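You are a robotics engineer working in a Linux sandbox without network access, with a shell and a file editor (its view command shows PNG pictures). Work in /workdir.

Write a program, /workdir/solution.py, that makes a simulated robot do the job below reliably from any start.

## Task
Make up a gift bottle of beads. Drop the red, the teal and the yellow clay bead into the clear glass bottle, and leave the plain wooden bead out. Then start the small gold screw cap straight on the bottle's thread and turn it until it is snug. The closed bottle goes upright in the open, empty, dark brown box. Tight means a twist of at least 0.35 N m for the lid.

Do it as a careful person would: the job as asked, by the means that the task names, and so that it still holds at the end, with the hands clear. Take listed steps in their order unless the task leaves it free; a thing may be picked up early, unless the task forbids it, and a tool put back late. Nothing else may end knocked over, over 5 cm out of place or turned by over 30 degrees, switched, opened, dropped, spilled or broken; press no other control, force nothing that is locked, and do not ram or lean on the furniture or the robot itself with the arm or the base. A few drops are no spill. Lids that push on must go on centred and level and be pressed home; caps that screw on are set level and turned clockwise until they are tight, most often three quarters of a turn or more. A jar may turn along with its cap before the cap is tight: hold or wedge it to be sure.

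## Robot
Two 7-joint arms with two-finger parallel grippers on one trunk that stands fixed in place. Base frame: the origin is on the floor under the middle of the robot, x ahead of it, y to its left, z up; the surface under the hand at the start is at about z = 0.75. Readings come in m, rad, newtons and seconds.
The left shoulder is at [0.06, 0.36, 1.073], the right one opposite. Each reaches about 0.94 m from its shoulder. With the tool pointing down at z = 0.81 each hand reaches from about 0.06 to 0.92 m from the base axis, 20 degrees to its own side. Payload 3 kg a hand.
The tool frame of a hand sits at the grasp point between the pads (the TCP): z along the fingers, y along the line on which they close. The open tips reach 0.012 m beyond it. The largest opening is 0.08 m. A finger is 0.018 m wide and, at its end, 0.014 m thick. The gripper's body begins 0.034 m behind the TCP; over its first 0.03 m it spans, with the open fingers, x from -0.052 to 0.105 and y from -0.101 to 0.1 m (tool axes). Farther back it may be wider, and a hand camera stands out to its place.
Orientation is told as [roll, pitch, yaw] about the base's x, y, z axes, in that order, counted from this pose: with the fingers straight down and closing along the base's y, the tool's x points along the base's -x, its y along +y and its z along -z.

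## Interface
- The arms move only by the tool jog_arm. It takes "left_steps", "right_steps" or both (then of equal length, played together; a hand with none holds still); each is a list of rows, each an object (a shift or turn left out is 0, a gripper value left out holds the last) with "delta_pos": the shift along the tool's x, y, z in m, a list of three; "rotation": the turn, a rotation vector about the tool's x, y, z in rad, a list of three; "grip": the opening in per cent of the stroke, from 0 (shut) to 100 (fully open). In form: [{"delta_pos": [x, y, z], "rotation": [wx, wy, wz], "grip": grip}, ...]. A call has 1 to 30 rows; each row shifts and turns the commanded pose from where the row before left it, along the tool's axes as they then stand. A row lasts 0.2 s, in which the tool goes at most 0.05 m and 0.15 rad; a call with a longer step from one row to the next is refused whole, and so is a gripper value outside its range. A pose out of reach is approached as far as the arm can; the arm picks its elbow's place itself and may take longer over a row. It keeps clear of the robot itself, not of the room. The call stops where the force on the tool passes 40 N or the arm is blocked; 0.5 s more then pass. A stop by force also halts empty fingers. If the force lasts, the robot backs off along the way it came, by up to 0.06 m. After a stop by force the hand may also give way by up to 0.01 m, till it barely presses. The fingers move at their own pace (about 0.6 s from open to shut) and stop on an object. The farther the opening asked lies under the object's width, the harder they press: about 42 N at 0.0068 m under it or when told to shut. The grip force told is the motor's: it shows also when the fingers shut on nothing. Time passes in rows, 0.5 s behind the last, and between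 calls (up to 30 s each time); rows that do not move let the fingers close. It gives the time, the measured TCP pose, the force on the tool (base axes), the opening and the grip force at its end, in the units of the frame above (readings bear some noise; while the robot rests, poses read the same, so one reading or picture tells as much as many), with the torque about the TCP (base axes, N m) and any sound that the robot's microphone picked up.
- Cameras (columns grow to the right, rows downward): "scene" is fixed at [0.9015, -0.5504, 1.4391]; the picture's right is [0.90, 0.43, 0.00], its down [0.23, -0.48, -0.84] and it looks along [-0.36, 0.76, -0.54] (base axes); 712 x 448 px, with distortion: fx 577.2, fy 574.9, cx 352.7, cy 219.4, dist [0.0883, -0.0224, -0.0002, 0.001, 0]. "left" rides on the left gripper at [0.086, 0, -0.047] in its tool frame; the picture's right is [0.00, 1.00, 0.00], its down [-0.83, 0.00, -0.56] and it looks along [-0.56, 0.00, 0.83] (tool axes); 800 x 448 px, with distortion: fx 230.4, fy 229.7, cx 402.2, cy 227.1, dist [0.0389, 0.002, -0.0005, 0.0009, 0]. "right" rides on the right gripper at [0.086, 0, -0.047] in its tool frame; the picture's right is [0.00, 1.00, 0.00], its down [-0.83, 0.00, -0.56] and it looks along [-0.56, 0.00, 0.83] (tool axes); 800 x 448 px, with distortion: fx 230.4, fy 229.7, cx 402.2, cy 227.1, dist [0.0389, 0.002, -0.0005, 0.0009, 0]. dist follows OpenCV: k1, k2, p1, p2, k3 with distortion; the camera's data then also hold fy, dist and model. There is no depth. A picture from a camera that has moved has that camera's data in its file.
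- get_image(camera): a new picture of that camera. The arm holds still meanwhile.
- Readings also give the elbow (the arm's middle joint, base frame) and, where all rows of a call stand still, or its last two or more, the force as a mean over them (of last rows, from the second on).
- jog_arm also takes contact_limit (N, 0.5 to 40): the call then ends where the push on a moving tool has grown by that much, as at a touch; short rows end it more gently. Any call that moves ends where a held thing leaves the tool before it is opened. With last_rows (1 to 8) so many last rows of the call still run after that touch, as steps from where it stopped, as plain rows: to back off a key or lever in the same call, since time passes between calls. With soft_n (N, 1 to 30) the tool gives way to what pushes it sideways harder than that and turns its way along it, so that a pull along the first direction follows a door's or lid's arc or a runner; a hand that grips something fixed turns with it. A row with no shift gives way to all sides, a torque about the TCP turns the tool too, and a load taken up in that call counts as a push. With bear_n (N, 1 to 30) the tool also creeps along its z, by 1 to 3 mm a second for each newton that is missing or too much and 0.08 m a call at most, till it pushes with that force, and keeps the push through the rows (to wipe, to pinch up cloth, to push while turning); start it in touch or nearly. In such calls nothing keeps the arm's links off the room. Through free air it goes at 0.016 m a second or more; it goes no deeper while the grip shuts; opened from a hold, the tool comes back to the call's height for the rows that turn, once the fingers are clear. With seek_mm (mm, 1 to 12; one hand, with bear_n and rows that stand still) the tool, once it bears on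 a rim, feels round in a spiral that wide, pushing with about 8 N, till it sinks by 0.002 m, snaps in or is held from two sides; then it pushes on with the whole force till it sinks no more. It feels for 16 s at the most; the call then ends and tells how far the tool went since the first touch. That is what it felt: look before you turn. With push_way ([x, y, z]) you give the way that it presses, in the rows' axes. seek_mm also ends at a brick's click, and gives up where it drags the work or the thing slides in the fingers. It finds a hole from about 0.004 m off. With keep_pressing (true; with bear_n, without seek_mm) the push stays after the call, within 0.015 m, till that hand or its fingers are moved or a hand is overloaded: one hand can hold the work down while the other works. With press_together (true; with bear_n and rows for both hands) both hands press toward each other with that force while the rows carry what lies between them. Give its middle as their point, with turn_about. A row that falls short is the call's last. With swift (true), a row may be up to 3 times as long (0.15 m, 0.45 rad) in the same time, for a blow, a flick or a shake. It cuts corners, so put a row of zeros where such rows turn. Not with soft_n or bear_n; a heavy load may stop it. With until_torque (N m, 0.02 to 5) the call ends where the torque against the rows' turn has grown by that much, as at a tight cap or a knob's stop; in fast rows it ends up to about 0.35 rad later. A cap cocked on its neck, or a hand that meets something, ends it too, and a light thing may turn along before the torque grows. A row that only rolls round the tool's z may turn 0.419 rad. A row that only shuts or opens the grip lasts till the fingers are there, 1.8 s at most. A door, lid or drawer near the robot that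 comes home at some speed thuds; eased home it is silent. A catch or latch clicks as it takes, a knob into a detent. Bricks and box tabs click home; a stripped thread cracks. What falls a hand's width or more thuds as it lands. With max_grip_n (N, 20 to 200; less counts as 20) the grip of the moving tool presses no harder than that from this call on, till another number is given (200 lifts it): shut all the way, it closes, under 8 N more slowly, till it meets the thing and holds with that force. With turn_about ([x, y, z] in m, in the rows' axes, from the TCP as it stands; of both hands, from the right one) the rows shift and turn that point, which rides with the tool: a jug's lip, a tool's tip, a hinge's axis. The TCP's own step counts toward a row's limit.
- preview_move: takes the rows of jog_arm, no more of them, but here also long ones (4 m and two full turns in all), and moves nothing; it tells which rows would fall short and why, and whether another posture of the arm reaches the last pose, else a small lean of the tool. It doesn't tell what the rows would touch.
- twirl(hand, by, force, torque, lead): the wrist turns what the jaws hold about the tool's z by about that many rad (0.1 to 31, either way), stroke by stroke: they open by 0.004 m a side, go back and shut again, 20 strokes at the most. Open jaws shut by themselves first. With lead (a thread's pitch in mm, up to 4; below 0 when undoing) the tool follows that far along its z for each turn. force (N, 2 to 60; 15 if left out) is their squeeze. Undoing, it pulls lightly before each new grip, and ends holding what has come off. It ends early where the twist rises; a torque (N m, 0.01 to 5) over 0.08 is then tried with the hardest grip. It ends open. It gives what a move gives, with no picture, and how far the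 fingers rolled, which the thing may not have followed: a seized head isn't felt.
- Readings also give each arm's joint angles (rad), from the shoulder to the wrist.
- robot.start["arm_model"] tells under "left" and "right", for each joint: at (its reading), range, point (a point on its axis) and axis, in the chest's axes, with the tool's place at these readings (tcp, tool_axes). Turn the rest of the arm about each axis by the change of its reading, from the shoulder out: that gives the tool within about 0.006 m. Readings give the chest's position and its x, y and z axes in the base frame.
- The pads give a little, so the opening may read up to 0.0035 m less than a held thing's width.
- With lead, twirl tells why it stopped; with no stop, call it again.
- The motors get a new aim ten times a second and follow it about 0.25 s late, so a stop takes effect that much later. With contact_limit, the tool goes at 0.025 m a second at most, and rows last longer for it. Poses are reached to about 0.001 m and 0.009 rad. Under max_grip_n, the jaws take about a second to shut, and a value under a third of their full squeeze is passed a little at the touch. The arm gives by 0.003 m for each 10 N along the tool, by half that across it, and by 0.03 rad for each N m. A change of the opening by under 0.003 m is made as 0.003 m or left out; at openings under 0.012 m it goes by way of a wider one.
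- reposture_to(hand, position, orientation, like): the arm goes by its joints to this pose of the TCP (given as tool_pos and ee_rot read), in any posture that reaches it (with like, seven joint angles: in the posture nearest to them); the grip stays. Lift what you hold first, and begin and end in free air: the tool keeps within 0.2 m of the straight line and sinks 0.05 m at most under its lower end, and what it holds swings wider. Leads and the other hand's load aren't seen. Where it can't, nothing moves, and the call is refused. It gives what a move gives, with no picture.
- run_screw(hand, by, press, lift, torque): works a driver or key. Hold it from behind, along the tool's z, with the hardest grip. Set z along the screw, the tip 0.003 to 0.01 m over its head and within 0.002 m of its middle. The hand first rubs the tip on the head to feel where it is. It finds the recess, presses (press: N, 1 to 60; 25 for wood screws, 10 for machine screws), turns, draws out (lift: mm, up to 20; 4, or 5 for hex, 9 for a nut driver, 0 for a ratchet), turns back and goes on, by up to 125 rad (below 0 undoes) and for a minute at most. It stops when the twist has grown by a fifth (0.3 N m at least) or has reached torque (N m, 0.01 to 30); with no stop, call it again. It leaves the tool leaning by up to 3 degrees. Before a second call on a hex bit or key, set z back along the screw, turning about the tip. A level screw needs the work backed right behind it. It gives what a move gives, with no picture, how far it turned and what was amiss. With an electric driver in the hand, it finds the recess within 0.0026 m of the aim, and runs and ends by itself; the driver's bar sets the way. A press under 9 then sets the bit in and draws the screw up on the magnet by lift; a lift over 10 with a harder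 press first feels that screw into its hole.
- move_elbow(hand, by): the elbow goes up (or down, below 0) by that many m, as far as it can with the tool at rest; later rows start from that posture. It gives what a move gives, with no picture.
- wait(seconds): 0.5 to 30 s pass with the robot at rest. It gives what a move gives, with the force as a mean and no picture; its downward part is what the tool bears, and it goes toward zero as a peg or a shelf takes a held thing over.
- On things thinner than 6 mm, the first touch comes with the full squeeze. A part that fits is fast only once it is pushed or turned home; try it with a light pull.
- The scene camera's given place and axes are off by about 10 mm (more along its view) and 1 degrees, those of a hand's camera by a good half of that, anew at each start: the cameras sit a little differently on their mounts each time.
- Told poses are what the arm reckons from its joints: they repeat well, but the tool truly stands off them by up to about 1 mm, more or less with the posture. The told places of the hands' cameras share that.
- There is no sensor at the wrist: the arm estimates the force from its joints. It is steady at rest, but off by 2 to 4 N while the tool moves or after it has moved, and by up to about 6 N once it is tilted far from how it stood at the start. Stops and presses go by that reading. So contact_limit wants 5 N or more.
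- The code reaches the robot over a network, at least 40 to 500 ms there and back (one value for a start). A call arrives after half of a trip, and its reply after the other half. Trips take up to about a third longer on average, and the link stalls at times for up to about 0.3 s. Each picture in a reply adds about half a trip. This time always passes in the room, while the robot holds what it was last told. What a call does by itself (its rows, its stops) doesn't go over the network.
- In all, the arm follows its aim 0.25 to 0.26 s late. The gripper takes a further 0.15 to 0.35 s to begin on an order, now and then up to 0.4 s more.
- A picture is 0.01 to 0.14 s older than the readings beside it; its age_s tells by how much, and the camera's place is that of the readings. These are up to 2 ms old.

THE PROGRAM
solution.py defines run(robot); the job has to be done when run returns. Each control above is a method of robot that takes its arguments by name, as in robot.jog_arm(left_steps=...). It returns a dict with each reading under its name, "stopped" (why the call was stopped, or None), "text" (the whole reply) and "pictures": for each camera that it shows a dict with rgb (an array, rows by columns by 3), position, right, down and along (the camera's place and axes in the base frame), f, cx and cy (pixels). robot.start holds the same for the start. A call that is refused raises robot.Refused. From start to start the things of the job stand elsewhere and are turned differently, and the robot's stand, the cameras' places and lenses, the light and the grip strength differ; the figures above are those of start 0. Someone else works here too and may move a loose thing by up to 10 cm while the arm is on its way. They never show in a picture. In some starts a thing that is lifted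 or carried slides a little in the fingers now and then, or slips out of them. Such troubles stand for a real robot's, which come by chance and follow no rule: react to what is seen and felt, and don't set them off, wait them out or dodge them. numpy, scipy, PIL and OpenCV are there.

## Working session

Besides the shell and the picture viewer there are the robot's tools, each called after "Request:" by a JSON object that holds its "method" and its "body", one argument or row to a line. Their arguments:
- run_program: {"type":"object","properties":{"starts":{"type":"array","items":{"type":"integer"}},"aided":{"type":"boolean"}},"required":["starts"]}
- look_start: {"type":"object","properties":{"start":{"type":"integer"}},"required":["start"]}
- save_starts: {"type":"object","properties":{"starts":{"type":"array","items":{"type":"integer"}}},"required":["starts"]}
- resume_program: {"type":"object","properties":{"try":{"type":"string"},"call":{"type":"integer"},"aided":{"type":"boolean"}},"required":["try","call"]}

Start 0 reads:
time_s: 0.0
left_tool_pos: [0.5157, 0.2738, 1.1889]
left_ee_rot: [0.0, 0.0, 0.0]
left_ft_force: [0.0, 0.0, 0.0]
left_ft_torque: [0.0, 0.0, 0.0]
left_finger_gap: 0.0802
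left_grasp_force: 0.1
left_joint angles: [0.105, -0.309, 0.072, 2.098, 0.023, 1.351, 0.168]
left_elbow: [0.0419, 0.3559, 1.3991]
right_tool_pos: [0.5557, -0.2381, 1.0998]
right_ee_rot: [0.0, 0.0, 0.0]
right_ft_force: [0.0, 0.0, 0.0]
right_ft_torque: [0.0, 0.0, 0.0]
right_finger_gap: 0.0802
right_grasp_force: 0.0
right_joint angles: [0.14, -0.133, 0.098, 2.147, 0.014, 1.126, 0.23]
right_elbow: [0.0978, -0.3469, 1.3969]
chest position: [-0.0001, 0.0, 1.0731]
chest axes: [[1.0, 0.0, 0.0], [0.0, 1.0, 0.0], [0.0, 0.0, 1.0]]
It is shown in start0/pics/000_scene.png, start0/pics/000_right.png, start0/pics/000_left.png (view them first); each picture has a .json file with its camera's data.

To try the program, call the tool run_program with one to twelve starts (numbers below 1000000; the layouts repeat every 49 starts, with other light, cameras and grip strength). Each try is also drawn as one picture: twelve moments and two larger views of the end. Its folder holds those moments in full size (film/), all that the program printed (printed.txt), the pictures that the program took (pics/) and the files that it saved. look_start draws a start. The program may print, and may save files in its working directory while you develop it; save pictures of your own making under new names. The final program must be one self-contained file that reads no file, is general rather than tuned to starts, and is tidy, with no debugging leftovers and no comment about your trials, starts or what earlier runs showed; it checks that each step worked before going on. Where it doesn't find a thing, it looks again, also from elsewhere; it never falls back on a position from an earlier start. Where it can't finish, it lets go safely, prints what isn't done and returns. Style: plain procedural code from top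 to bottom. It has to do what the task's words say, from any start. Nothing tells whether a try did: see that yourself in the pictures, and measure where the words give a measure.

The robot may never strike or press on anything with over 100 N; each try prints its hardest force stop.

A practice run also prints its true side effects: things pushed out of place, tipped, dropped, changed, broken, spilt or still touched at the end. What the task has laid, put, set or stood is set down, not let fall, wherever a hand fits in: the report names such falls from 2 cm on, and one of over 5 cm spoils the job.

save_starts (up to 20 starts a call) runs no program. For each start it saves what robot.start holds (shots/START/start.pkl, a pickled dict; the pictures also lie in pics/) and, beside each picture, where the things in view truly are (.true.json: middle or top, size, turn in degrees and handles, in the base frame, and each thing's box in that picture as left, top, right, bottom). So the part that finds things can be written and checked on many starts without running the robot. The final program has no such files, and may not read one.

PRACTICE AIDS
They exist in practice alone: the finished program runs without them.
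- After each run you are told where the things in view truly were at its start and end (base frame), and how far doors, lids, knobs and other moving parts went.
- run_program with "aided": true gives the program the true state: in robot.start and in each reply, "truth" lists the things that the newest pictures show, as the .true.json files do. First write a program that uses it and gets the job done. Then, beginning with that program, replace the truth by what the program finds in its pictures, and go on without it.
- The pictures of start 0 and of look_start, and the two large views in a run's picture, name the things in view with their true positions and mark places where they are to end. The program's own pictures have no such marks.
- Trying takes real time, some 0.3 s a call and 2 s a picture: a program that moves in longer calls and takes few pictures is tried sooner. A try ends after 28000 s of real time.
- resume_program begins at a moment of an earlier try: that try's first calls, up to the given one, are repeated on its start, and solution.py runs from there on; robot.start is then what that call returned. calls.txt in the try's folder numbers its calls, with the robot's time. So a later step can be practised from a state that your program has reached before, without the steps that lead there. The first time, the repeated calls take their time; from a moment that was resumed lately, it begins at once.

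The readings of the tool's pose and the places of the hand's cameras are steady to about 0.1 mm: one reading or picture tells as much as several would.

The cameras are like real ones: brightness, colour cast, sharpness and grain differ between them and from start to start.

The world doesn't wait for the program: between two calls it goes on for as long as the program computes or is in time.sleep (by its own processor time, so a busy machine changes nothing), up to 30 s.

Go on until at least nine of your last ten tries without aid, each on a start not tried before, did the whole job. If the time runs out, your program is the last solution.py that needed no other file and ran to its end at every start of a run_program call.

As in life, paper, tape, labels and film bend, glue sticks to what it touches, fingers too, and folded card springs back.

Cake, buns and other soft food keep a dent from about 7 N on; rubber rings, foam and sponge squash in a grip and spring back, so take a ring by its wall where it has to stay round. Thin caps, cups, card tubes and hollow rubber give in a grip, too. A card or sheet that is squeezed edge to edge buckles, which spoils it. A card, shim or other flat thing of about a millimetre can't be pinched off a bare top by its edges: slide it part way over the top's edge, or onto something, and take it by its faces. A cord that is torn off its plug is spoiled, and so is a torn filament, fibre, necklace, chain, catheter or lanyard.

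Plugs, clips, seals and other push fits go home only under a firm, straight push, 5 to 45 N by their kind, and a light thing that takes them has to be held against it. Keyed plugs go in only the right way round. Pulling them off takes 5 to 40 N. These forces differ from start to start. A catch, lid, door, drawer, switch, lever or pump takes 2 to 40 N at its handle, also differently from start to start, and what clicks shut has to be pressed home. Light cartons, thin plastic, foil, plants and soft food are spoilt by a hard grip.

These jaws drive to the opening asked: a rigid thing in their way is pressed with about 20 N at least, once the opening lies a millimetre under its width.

```bash
cd /workdir; ls -laR . | head -50; cat start0/pics/*.json; nproc; python3 -V; pip list 2>/dev/null
```

```text
.:
total 16
drwxr-xr-x  4 agent agent 4096 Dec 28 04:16 .
drwxr-xr-x 22 root  root  4096 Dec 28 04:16 ..
drwxr-xr-x  2 agent agent 4096 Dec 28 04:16 pics
drwxr-xr-x  3 agent agent 4096 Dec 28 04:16 start0

./pics:
total 8
drwxr-xr-x 2 agent agent 4096 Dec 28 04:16 .
drwxr-xr-x 4 agent agent 4096 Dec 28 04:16 ..

./start0:
total 12
drwxr-xr-x 3 agent agent 4096 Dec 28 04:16 .
drwxr-xr-x 4 agent agent 4096 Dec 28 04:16 ..
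drwxr-xr-x 2 agent agent 4096 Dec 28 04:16 pics

./start0/pics:
total 1564
drwxr-xr-x 2 agent agent   4096 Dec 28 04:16 .
drwxr-xr-x 3 agent agent   4096 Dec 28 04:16 ..
-rw-r--r-- 1 agent agent    270 Jan  1  1970 000_left.json
-rw-r--r-- 1 agent agent 591814 Jan  1  1970 000_left.png
-rw-r--r-- 1 agent agent    271 Jan  1  1970 000_right.json
-rw-r--r-- 1 agent agent 496992 Jan  1  1970 000_right.png
-rw-r--r-- 1 agent agent    275 Jan  1  1970 000_scene.json
-rw-r--r-- 1 agent agent 487029 Jan  1  1970 000_scene.png
{"position": [0.43, 0.2738, 1.2363], "right": [-0.0019, 1.0, 0.0005], "down": [0.8262, 0.0012, 0.5633], "along": [0.5633, 0.0015, -0.8262], "f": 230.4, "cx": 402.2, "cy": 227.1, "fy": 229.7, "dist": [0.0389, 0.002, -0.0005, 0.0009, 0], "model": "radial", "age_s": 0.046}{"position": [0.4701, -0.2378, 1.1466], "right": [-0.0019, 1.0, 0.0007], "down": [0.8266, 0.0012, 0.563], "along": [0.563, 0.0016, -0.8266], "f": 230.4, "cx": 402.2, "cy": 227.1, "fy": 229.7, "dist": [0.0389, 0.002, -0.0005, 0.0009, 0], "model": "radial", "age_s": 0.041}{"position": [0.9015, -0.5504, 1.4391], "right": [0.9016, 0.4325, 0.0], "down": [0.2322, -0.484, -0.8437], "along": [-0.3649, 0.7607, -0.5368], "f": 577.2, "cx": 352.7, "cy": 219.4, "fy": 574.9, "dist": [0.0883, -0.0224, -0.0002, 0.001, 0], "model": "radial", "age_s": 0.097}2
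Python 3.13.15
```

View /workdir/start0/pics/000_scene.png

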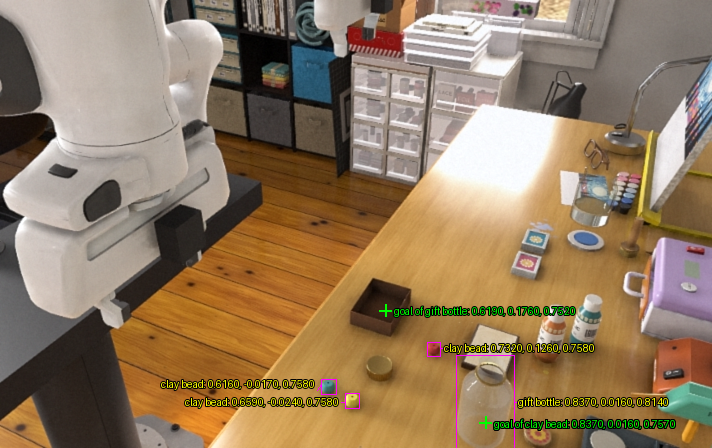

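View /workdir/start0/pics/000_right.png

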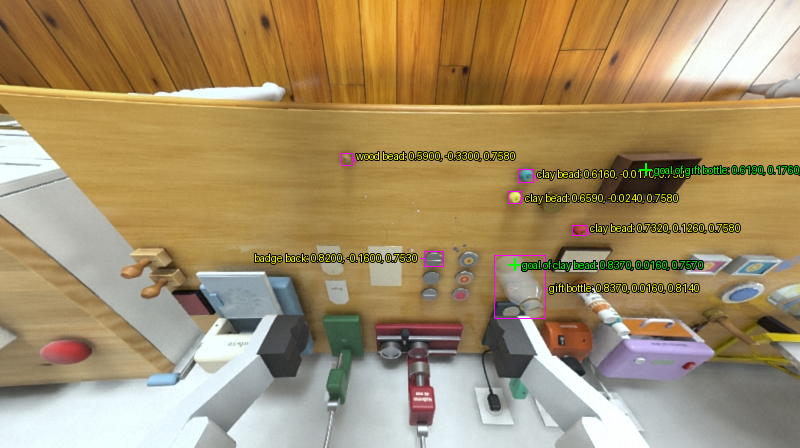

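View /workdir/start0/pics/000_left.png

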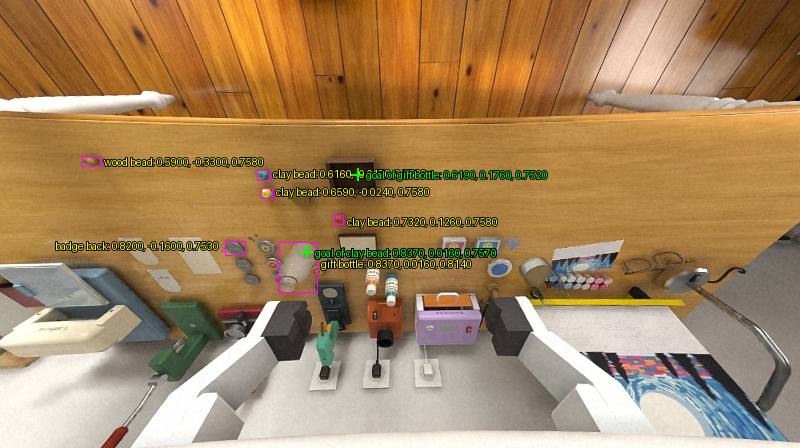

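Request:
{"method": "save_starts", "body": {
  "starts": [0,1,2,3,4,5,6,7,8,9,10,11,12,13,14,15,16,17,18,19]
}}

```text
shots/0: start.pkl, pics/000_scene.true.json, pics/000_right.true.json, pics/000_left.true.json
shots/1: start.pkl, pics/000_scene.true.json, pics/000_right.true.json, pics/000_left.true.json
shots/2: start.pkl, pics/000_scene.true.json, pics/000_right.true.json, pics/000_left.true.json
shots/3: start.pkl, pics/000_scene.true.json, pics/000_right.true.json, pics/000_left.true.json
shots/4: start.pkl, pics/000_scene.true.json, pics/000_right.true.json, pics/000_left.true.json
shots/5: start.pkl, pics/000_scene.true.json, pics/000_right.true.json, pics/000_left.true.json
shots/6: start.pkl, pics/000_scene.true.json, pics/000_right.true.json, pics/000_left.true.json
shots/7: start.pkl, pics/000_scene.true.json, pics/000_right.true.json, pics/000_left.true.json
shots/8: start.pkl, pics/000_scene.true.json, pics/000_right.true.json, pics/000_left.true.json
shots/9: start.pkl, pics/000_scene.true.json, pics/000_right.true.json, pics/000_left.true.json
shots/10: start.pkl, pics/000_scene.true.json, pics/000_right.true.json, pics/000_left.true.json
shots/11: start.pkl, pics/000_scene.true.json, pics/000_right.true.json, pics/000_left.true.json
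shots/12: start.pkl, pics/000_scene.true.json, pics/000_right.true.json, pics/000_left.true.json
shots/13: start.pkl, pics/000_scene.true.json, pics/000_right.true.json, pics/000_left.true.json
shots/14: start.pkl, pics/000_scene.true.json, pics/000_right.true.json, pics/000_left.true.json
shots/15: start.pkl, pics/000_scene.true.json, pics/000_right.true.json, pics/000_left.true.json
shots/16: start.pkl, pics/000_scene.true.json, pics/000_right.true.json, pics/000_left.true.json
shots/17: start.pkl, pics/000_scene.true.json, pics/000_right.true.json, pics/000_left.true.json
shots/18: start.pkl, pics/000_scene.true.json, pics/000_right.true.json, pics/000_left.true.json
shots/19: start.pkl, pics/000_scene.true.json, pics/000_right.true.json, pics/000_left.true.json
```

```bash
cd /workdir; ls shots/0 shots/0/pics; cat shots/0/pics/*.true.json; python3 -c "
import pickle
d=pickle.load(open('shots/0/start.pkl','rb'))
for k,v in d.items():
    if k=='pictures':
        for c,p in v.items(): print(c,{a:(b if a!='rgb' else b.shape) for a,b in p.items()})
    else: print(k,repr(v))
"
```

```text
shots/0:
pics
start.pkl

shots/0/pics:
000_left.json
000_left.png
000_left.true.json
000_right.json
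000_right.png
000_right.true.json
000_scene.json
000_scene.png
000_scene.true.json
{"time_s": 0.0, "things": [{"name": "clay bead", "centre": [0.732, 0.126, 0.758], "size": [0.021, 0.02, 0.016], "yaw": -141.0, "tilt": 0, "foot_top_z": [0.75, 0.766], "box": [334, 215, 343, 224]}, {"name": "gift bottle", "centre": [0.837, 0.016, 0.814], "size": [0.066, 0.066, 0.128], "yaw": 98.0, "tilt": 0, "foot_top_z": [0.75, 0.878], "box": [278, 242, 317, 292]}, {"name": "clay bead", "centre": [0.616, -0.017, 0.758], "size": [0.021, 0.02, 0.016], "yaw": -131.0, "tilt": 0, "foot_top_z": [0.75, 0.766], "box": [257, 170, 269, 180]}, {"name": "clay bead", "centre": [0.659, -0.024, 0.758], "size": [0.021, 0.02, 0.016], "yaw": -32.0, "tilt": 0, "foot_top_z": [0.75, 0.766], "box": [261, 188, 272, 198]}, {"name": "kraft gift box inside", "top": [0.619, 0.176, 0.752], "size": [0.094, 0.07], "yaw": 91.0}, {"name": "wood bead", "centre": [0.59, -0.33, 0.758], "size": [0.018, 0.017, 0.016], "yaw": 0.0, "tilt": 0, "foot_top_z": [0.75, 0.766], "box": [82, 156, 100, 166]}, {"name": "badge back", "centre": [0.82, -0.16, 0.753], "size": [0.043, 0.042, 0.007], "yaw": -90.0, "tilt": 0, "foot_top_z": [0.75, 0.757], "box": [225, 241, 245, 255]}]}{"time_s": 0.0, "things": [{"name": "clay bead", "centre": [0.732, 0.126, 0.758], "size": [0.021, 0.02, 0.016], "yaw": -141.0, "tilt": 0, "foot_top_z": [0.75, 0.766], "box": [572, 225, 586, 235]}, {"name": "gift bottle", "centre": [0.837, 0.016, 0.814], "size": [0.066, 0.066, 0.128], "yaw": 98.0, "tilt": 0, "foot_top_z": [0.75, 0.878], "box": [494, 255, 545, 318]}, {"name": "clay bead", "centre": [0.616, -0.017, 0.758], "size": [0.021, 0.02, 0.016], "yaw": -131.0, "tilt": 0, "foot_top_z": [0.75, 0.766], "box": [518, 169, 533, 182]}, {"name": "clay bead", "centre": [0.659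, -0.024, 0.758], "size": [0.021, 0.02, 0.016], "yaw": -32.0, "tilt": 0, "foot_top_z": [0.75, 0.766], "box": [508, 191, 521, 203]}, {"name": "kraft gift box inside", "top": [0.619, 0.176, 0.752], "size": [0.094, 0.07], "yaw": 91.0}, {"name": "wood bead", "centre": [0.59, -0.33, 0.758], "size": [0.018, 0.017, 0.016], "yaw": 0.0, "tilt": 0, "foot_top_z": [0.75, 0.766], "box": [341, 153, 352, 165]}, {"name": "badge back", "centre": [0.82, -0.16, 0.753], "size": [0.043, 0.042, 0.007], "yaw": -90.0, "tilt": 0, "foot_top_z": [0.75, 0.757], "box": [424, 251, 443, 266]}]}{"time_s": 0.0, "things": [{"name": "clay bead", "centre": [0.732, 0.126, 0.758], "size": [0.021, 0.02, 0.016], "yaw": -141.0, "tilt": 0, "foot_top_z": [0.75, 0.766], "box": [427, 342, 440, 356]}, {"name": "gift bottle", "centre": [0.837, 0.016, 0.814], "size": [0.066, 0.066, 0.128], "yaw": 98.0, "tilt": 0, "foot_top_z": [0.75, 0.878], "box": [456, 355, 514, 450]}, {"name": "clay bead", "centre": [0.616, -0.017, 0.758], "size": [0.021, 0.02, 0.016], "yaw": -131.0, "tilt": 0, "foot_top_z": [0.75, 0.766], "box": [321, 379, 336, 394]}, {"name": "clay bead", "centre": [0.659, -0.024, 0.758], "size": [0.021, 0.02, 0.016], "yaw": -32.0, "tilt": 0, "foot_top_z": [0.75, 0.766], "box": [345, 393, 359, 408]}, {"name": "kraft gift box inside", "top": [0.619, 0.176, 0.752], "size": [0.094, 0.07], "yaw": 91.0}, {"name": "wood bead", "centre": [0.59, -0.33, 0.758], "size": [0.018, 0.017, 0.016], "yaw": 0.0, "tilt": 0, "foot_top_z": [0.75, 0.766]}, {"name": "badge back", "centre": [0.82, -0.16, 0.753], "size": [0.043, 0.042, 0.007], "yaw": -90.0, "tilt": 0, "foot_top_z": [0.75, 0.757]}]}stopped None
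text 'time_s: 0.0\nleft_tool_pos: [0.5157, 0.2738, 1.1889]\nleft_ee_rot: [0.0, 0.0, 0.0]\nleft_ft_force: [0.0, 0.0, 0.0]\nleft_ft_torque: [0.0, 0.0, 0.0]\nleft_finger_gap: 0.0802\nleft_grasp_force: 0.1\nleft_joint angles: [0.105, -0.309, 0.072, 2.098, 0.023, 1.351, 0.168]\nleft_elbow: [0.0419, 0.3559, 1.3991]\nright_tool_pos: [0.5557, -0.2381, 1.0998]\nright_ee_rot: [0.0, 0.0, 0.0]\nright_ft_force: [0.0, 0.0, 0.0]\nright_ft_torque: [0.0, 0.0, 0.0]\nright_finger_gap: 0.0802\nright_grasp_force: 0.0\nright_joint angles: [0.14, -0.133, 0.098, 2.147, 0.014, 1.126, 0.23]\nright_elbow: [0.0978, -0.3469, 1.3969]\nchest position: [-0.0001, 0.0, 1.0731]\nchest axes: [[1.0, 0.0, 0.0], [0.0, 1.0, 0.0], [0.0, 0.0, 1.0]]'
time_s 0.0
left_tool_pos [0.5157, 0.2738, 1.1889]
left_ee_rot [0.0, 0.0, 0.0]
left_ft_force [0.0, 0.0, 0.0]
left_ft_torque [0.0, 0.0, 0.0]
left_finger_gap 0.0802
left_grasp_force 0.1
left_joint angles [0.105, -0.309, 0.072, 2.098, 0.023, 1.351, 0.168]
left_elbow [0.0419, 0.3559, 1.3991]
right_tool_pos [0.5557, -0.2381, 1.0998]
right_ee_rot [0.0, 0.0, 0.0]
right_ft_force [0.0, 0.0, 0.0]
right_ft_torque [0.0, 0.0, 0.0]
right_finger_gap 0.0802
right_grasp_force 0.0
right_joint angles [0.14, -0.133, 0.098, 2.147, 0.014, 1.126, 0.23]
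right_elbow [0.0978, -0.3469, 1.3969]
chest position [-0.0001, 0.0, 1.0731]
chest axes [[1.0, 0.0, 0.0], [0.0, 1.0, 0.0], [0.0, 0.0, 1.0]]
scene {'position': array([ 0.9015, -0.5504,  1.4391]), 'right': array([0.9016, 0.4325, 0.    ]), 'down': array([ 0.2322, -0.484 , -0.8437]), 'along': array([-0.3649,  0.7607, -0.5368]), 'f': 577.2, 'cx': 352.7, 'cy': 219.4, 'fy': 574.9, 'dist': array([ 0.0883, -0.0224, -0.0002,  0.001 ,  0.    ]), 'model': 'radial', 'age_s': 0.097, 'rgb': (448, 712, 3)}
right {'position': array([ 0.4701, -0.2378,  1.1466]), 'right': array([-1.9e-03,  1.0e+00,  7.0e-04]), 'down': array([0.8266, 0.0012, 0.563 ]), 'along': array([ 0.563 ,  0.0016, -0.8266]), 'f': 230.4, 'cx': 402.2, 'cy': 227.1, 'fy': 229.7, 'dist': array([ 0.0389,  0.002 , -0.0005,  0.0009,  0.    ]), 'model': 'radial', 'age_s': 0.041, 'rgb': (448, 800, 3)}
left {'position': array([0.43  , 0.2738, 1.2363]), 'right': array([-1.9e-03,  1.0e+00,  5.0e-04]), 'down': array([0.8262, 0.0012, 0.5633]), 'along': array([ 0.5633,  0.0015, -0.8262]), 'f': 230.4, 'cx': 402.2, 'cy': 227.1, 'fy': 229.7, 'dist': array([ 0.0389,  0.002 , -0.0005,  0.0009,  0.    ]), 'model': 'radial', 'age_s': 0.046, 'rgb': (448, 800, 3)}
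arm_model {'left': {'at': [0.1042, -0.30857, 0.07226, 2.09806, 0.02269, 1.35123, 0.16808], 'range': [[-2.86234, 2.86234], [-1.72788, 1.72788], [-2.86234, 2.86234], [0.10472, 3.03687], [-2.86234, 2.86234], [-0.57596, 3.12414], [-3.64774, 2.07694]], 'point': [[0.06, 0.36, 0.0], [0.06, 0.36, 0.0], [-0.0355, 0.37, 0.3011], [0.0419, 0.3559, 0.3261], [0.4288, 0.2883, 0.323], [0.4288, 0.2883, 0.323], [0.5156, 0.2736, 0.2161]], 'axis': [[0.0, 0.0, -1.0], [0.104, 0.9946, 0.0], [0.3021, -0.0316, -0.9527], [0.1722, 0.9848, 0.0219], [-0.9623, 0.1634, 0.2175], [0.1673, 0.9859, -0.0001], [-0.0002, 0.0002, 1.0]], 'slides': [False, False, False, False, False, False, False], 'tcp': [0.5156, 0.2736, 0.1161], 'tool_axes': [[-1.0, 0.0, -0.0002], [0.0, 1.0, -0.0002], [0.0002, -0.0002, -1.0]]}, 'right': {'at': [0.13998, -0.13247, 0.09704, 2.14693, 0.01414, 1.12626, 0.22986], 'range': [[-2.86234, 2.86234], [-1.72788, 1.72788], [-2.86234, 2.86234], [0.10472, 3.03687], [-2.86234, 2.86234], [-0.57596, 3.12414], [-3.64774, 2.07694]], 'point': [[0.06, -0.36, 0.0], [0.06, -0.36, 0.0], [0.0186, -0.3658, 0.3132], [0.0981, -0.3466, 0.3241], [0.47, -0.2583, 0.2335], [0.47, -0.2583, 0.2335], [0.5557, -0.2382, 0.1266]], 'axis': [[0.0, 0.0, 1.0], [-0.1394, 0.9902, 0.0], [-0.1309, -0.0184, 0.9912], [-0.2339, 0.9722, -0.0128], [0.8792, 0.2058, -0.4298], [-0.228, 0.9737, -0.0001], [0.0003, 0.0, -1.0]], 'slides': [False, False, False, False, False, False, False], 'tcp': [0.5557, -0.2382, 0.0266], 'tool_axes': [[-1.0, -0.0001, -0.0003], [-0.0001, 1.0, 0.0], [0.0003, 0.0, -1.0]]}}
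```

Request:
{"method": "save_starts", "body": {
  "starts": [20,21,22,23,24,25,26,27,28,29]
}}

```text
shots/20: start.pkl, pics/000_scene.true.json, pics/000_right.true.json, pics/000_left.true.json
shots/21: start.pkl, pics/000_scene.true.json, pics/000_right.true.json, pics/000_left.true.json
shots/22: start.pkl, pics/000_scene.true.json, pics/000_right.true.json, pics/000_left.true.json
shots/23: start.pkl, pics/000_scene.true.json, pics/000_right.true.json, pics/000_left.true.json
shots/24: start.pkl, pics/000_scene.true.json, pics/000_right.true.json, pics/000_left.true.json
shots/25: start.pkl, pics/000_scene.true.json, pics/000_right.true.json, pics/000_left.true.json
shots/26: start.pkl, pics/000_scene.true.json, pics/000_right.true.json, pics/000_left.true.json
shots/27: start.pkl, pics/000_scene.true.json, pics/000_right.true.json, pics/000_left.true.json
shots/28: start.pkl, pics/000_scene.true.json, pics/000_right.true.json, pics/000_left.true.json
shots/29: start.pkl, pics/000_scene.true.json, pics/000_right.true.json, pics/000_left.true.json
```

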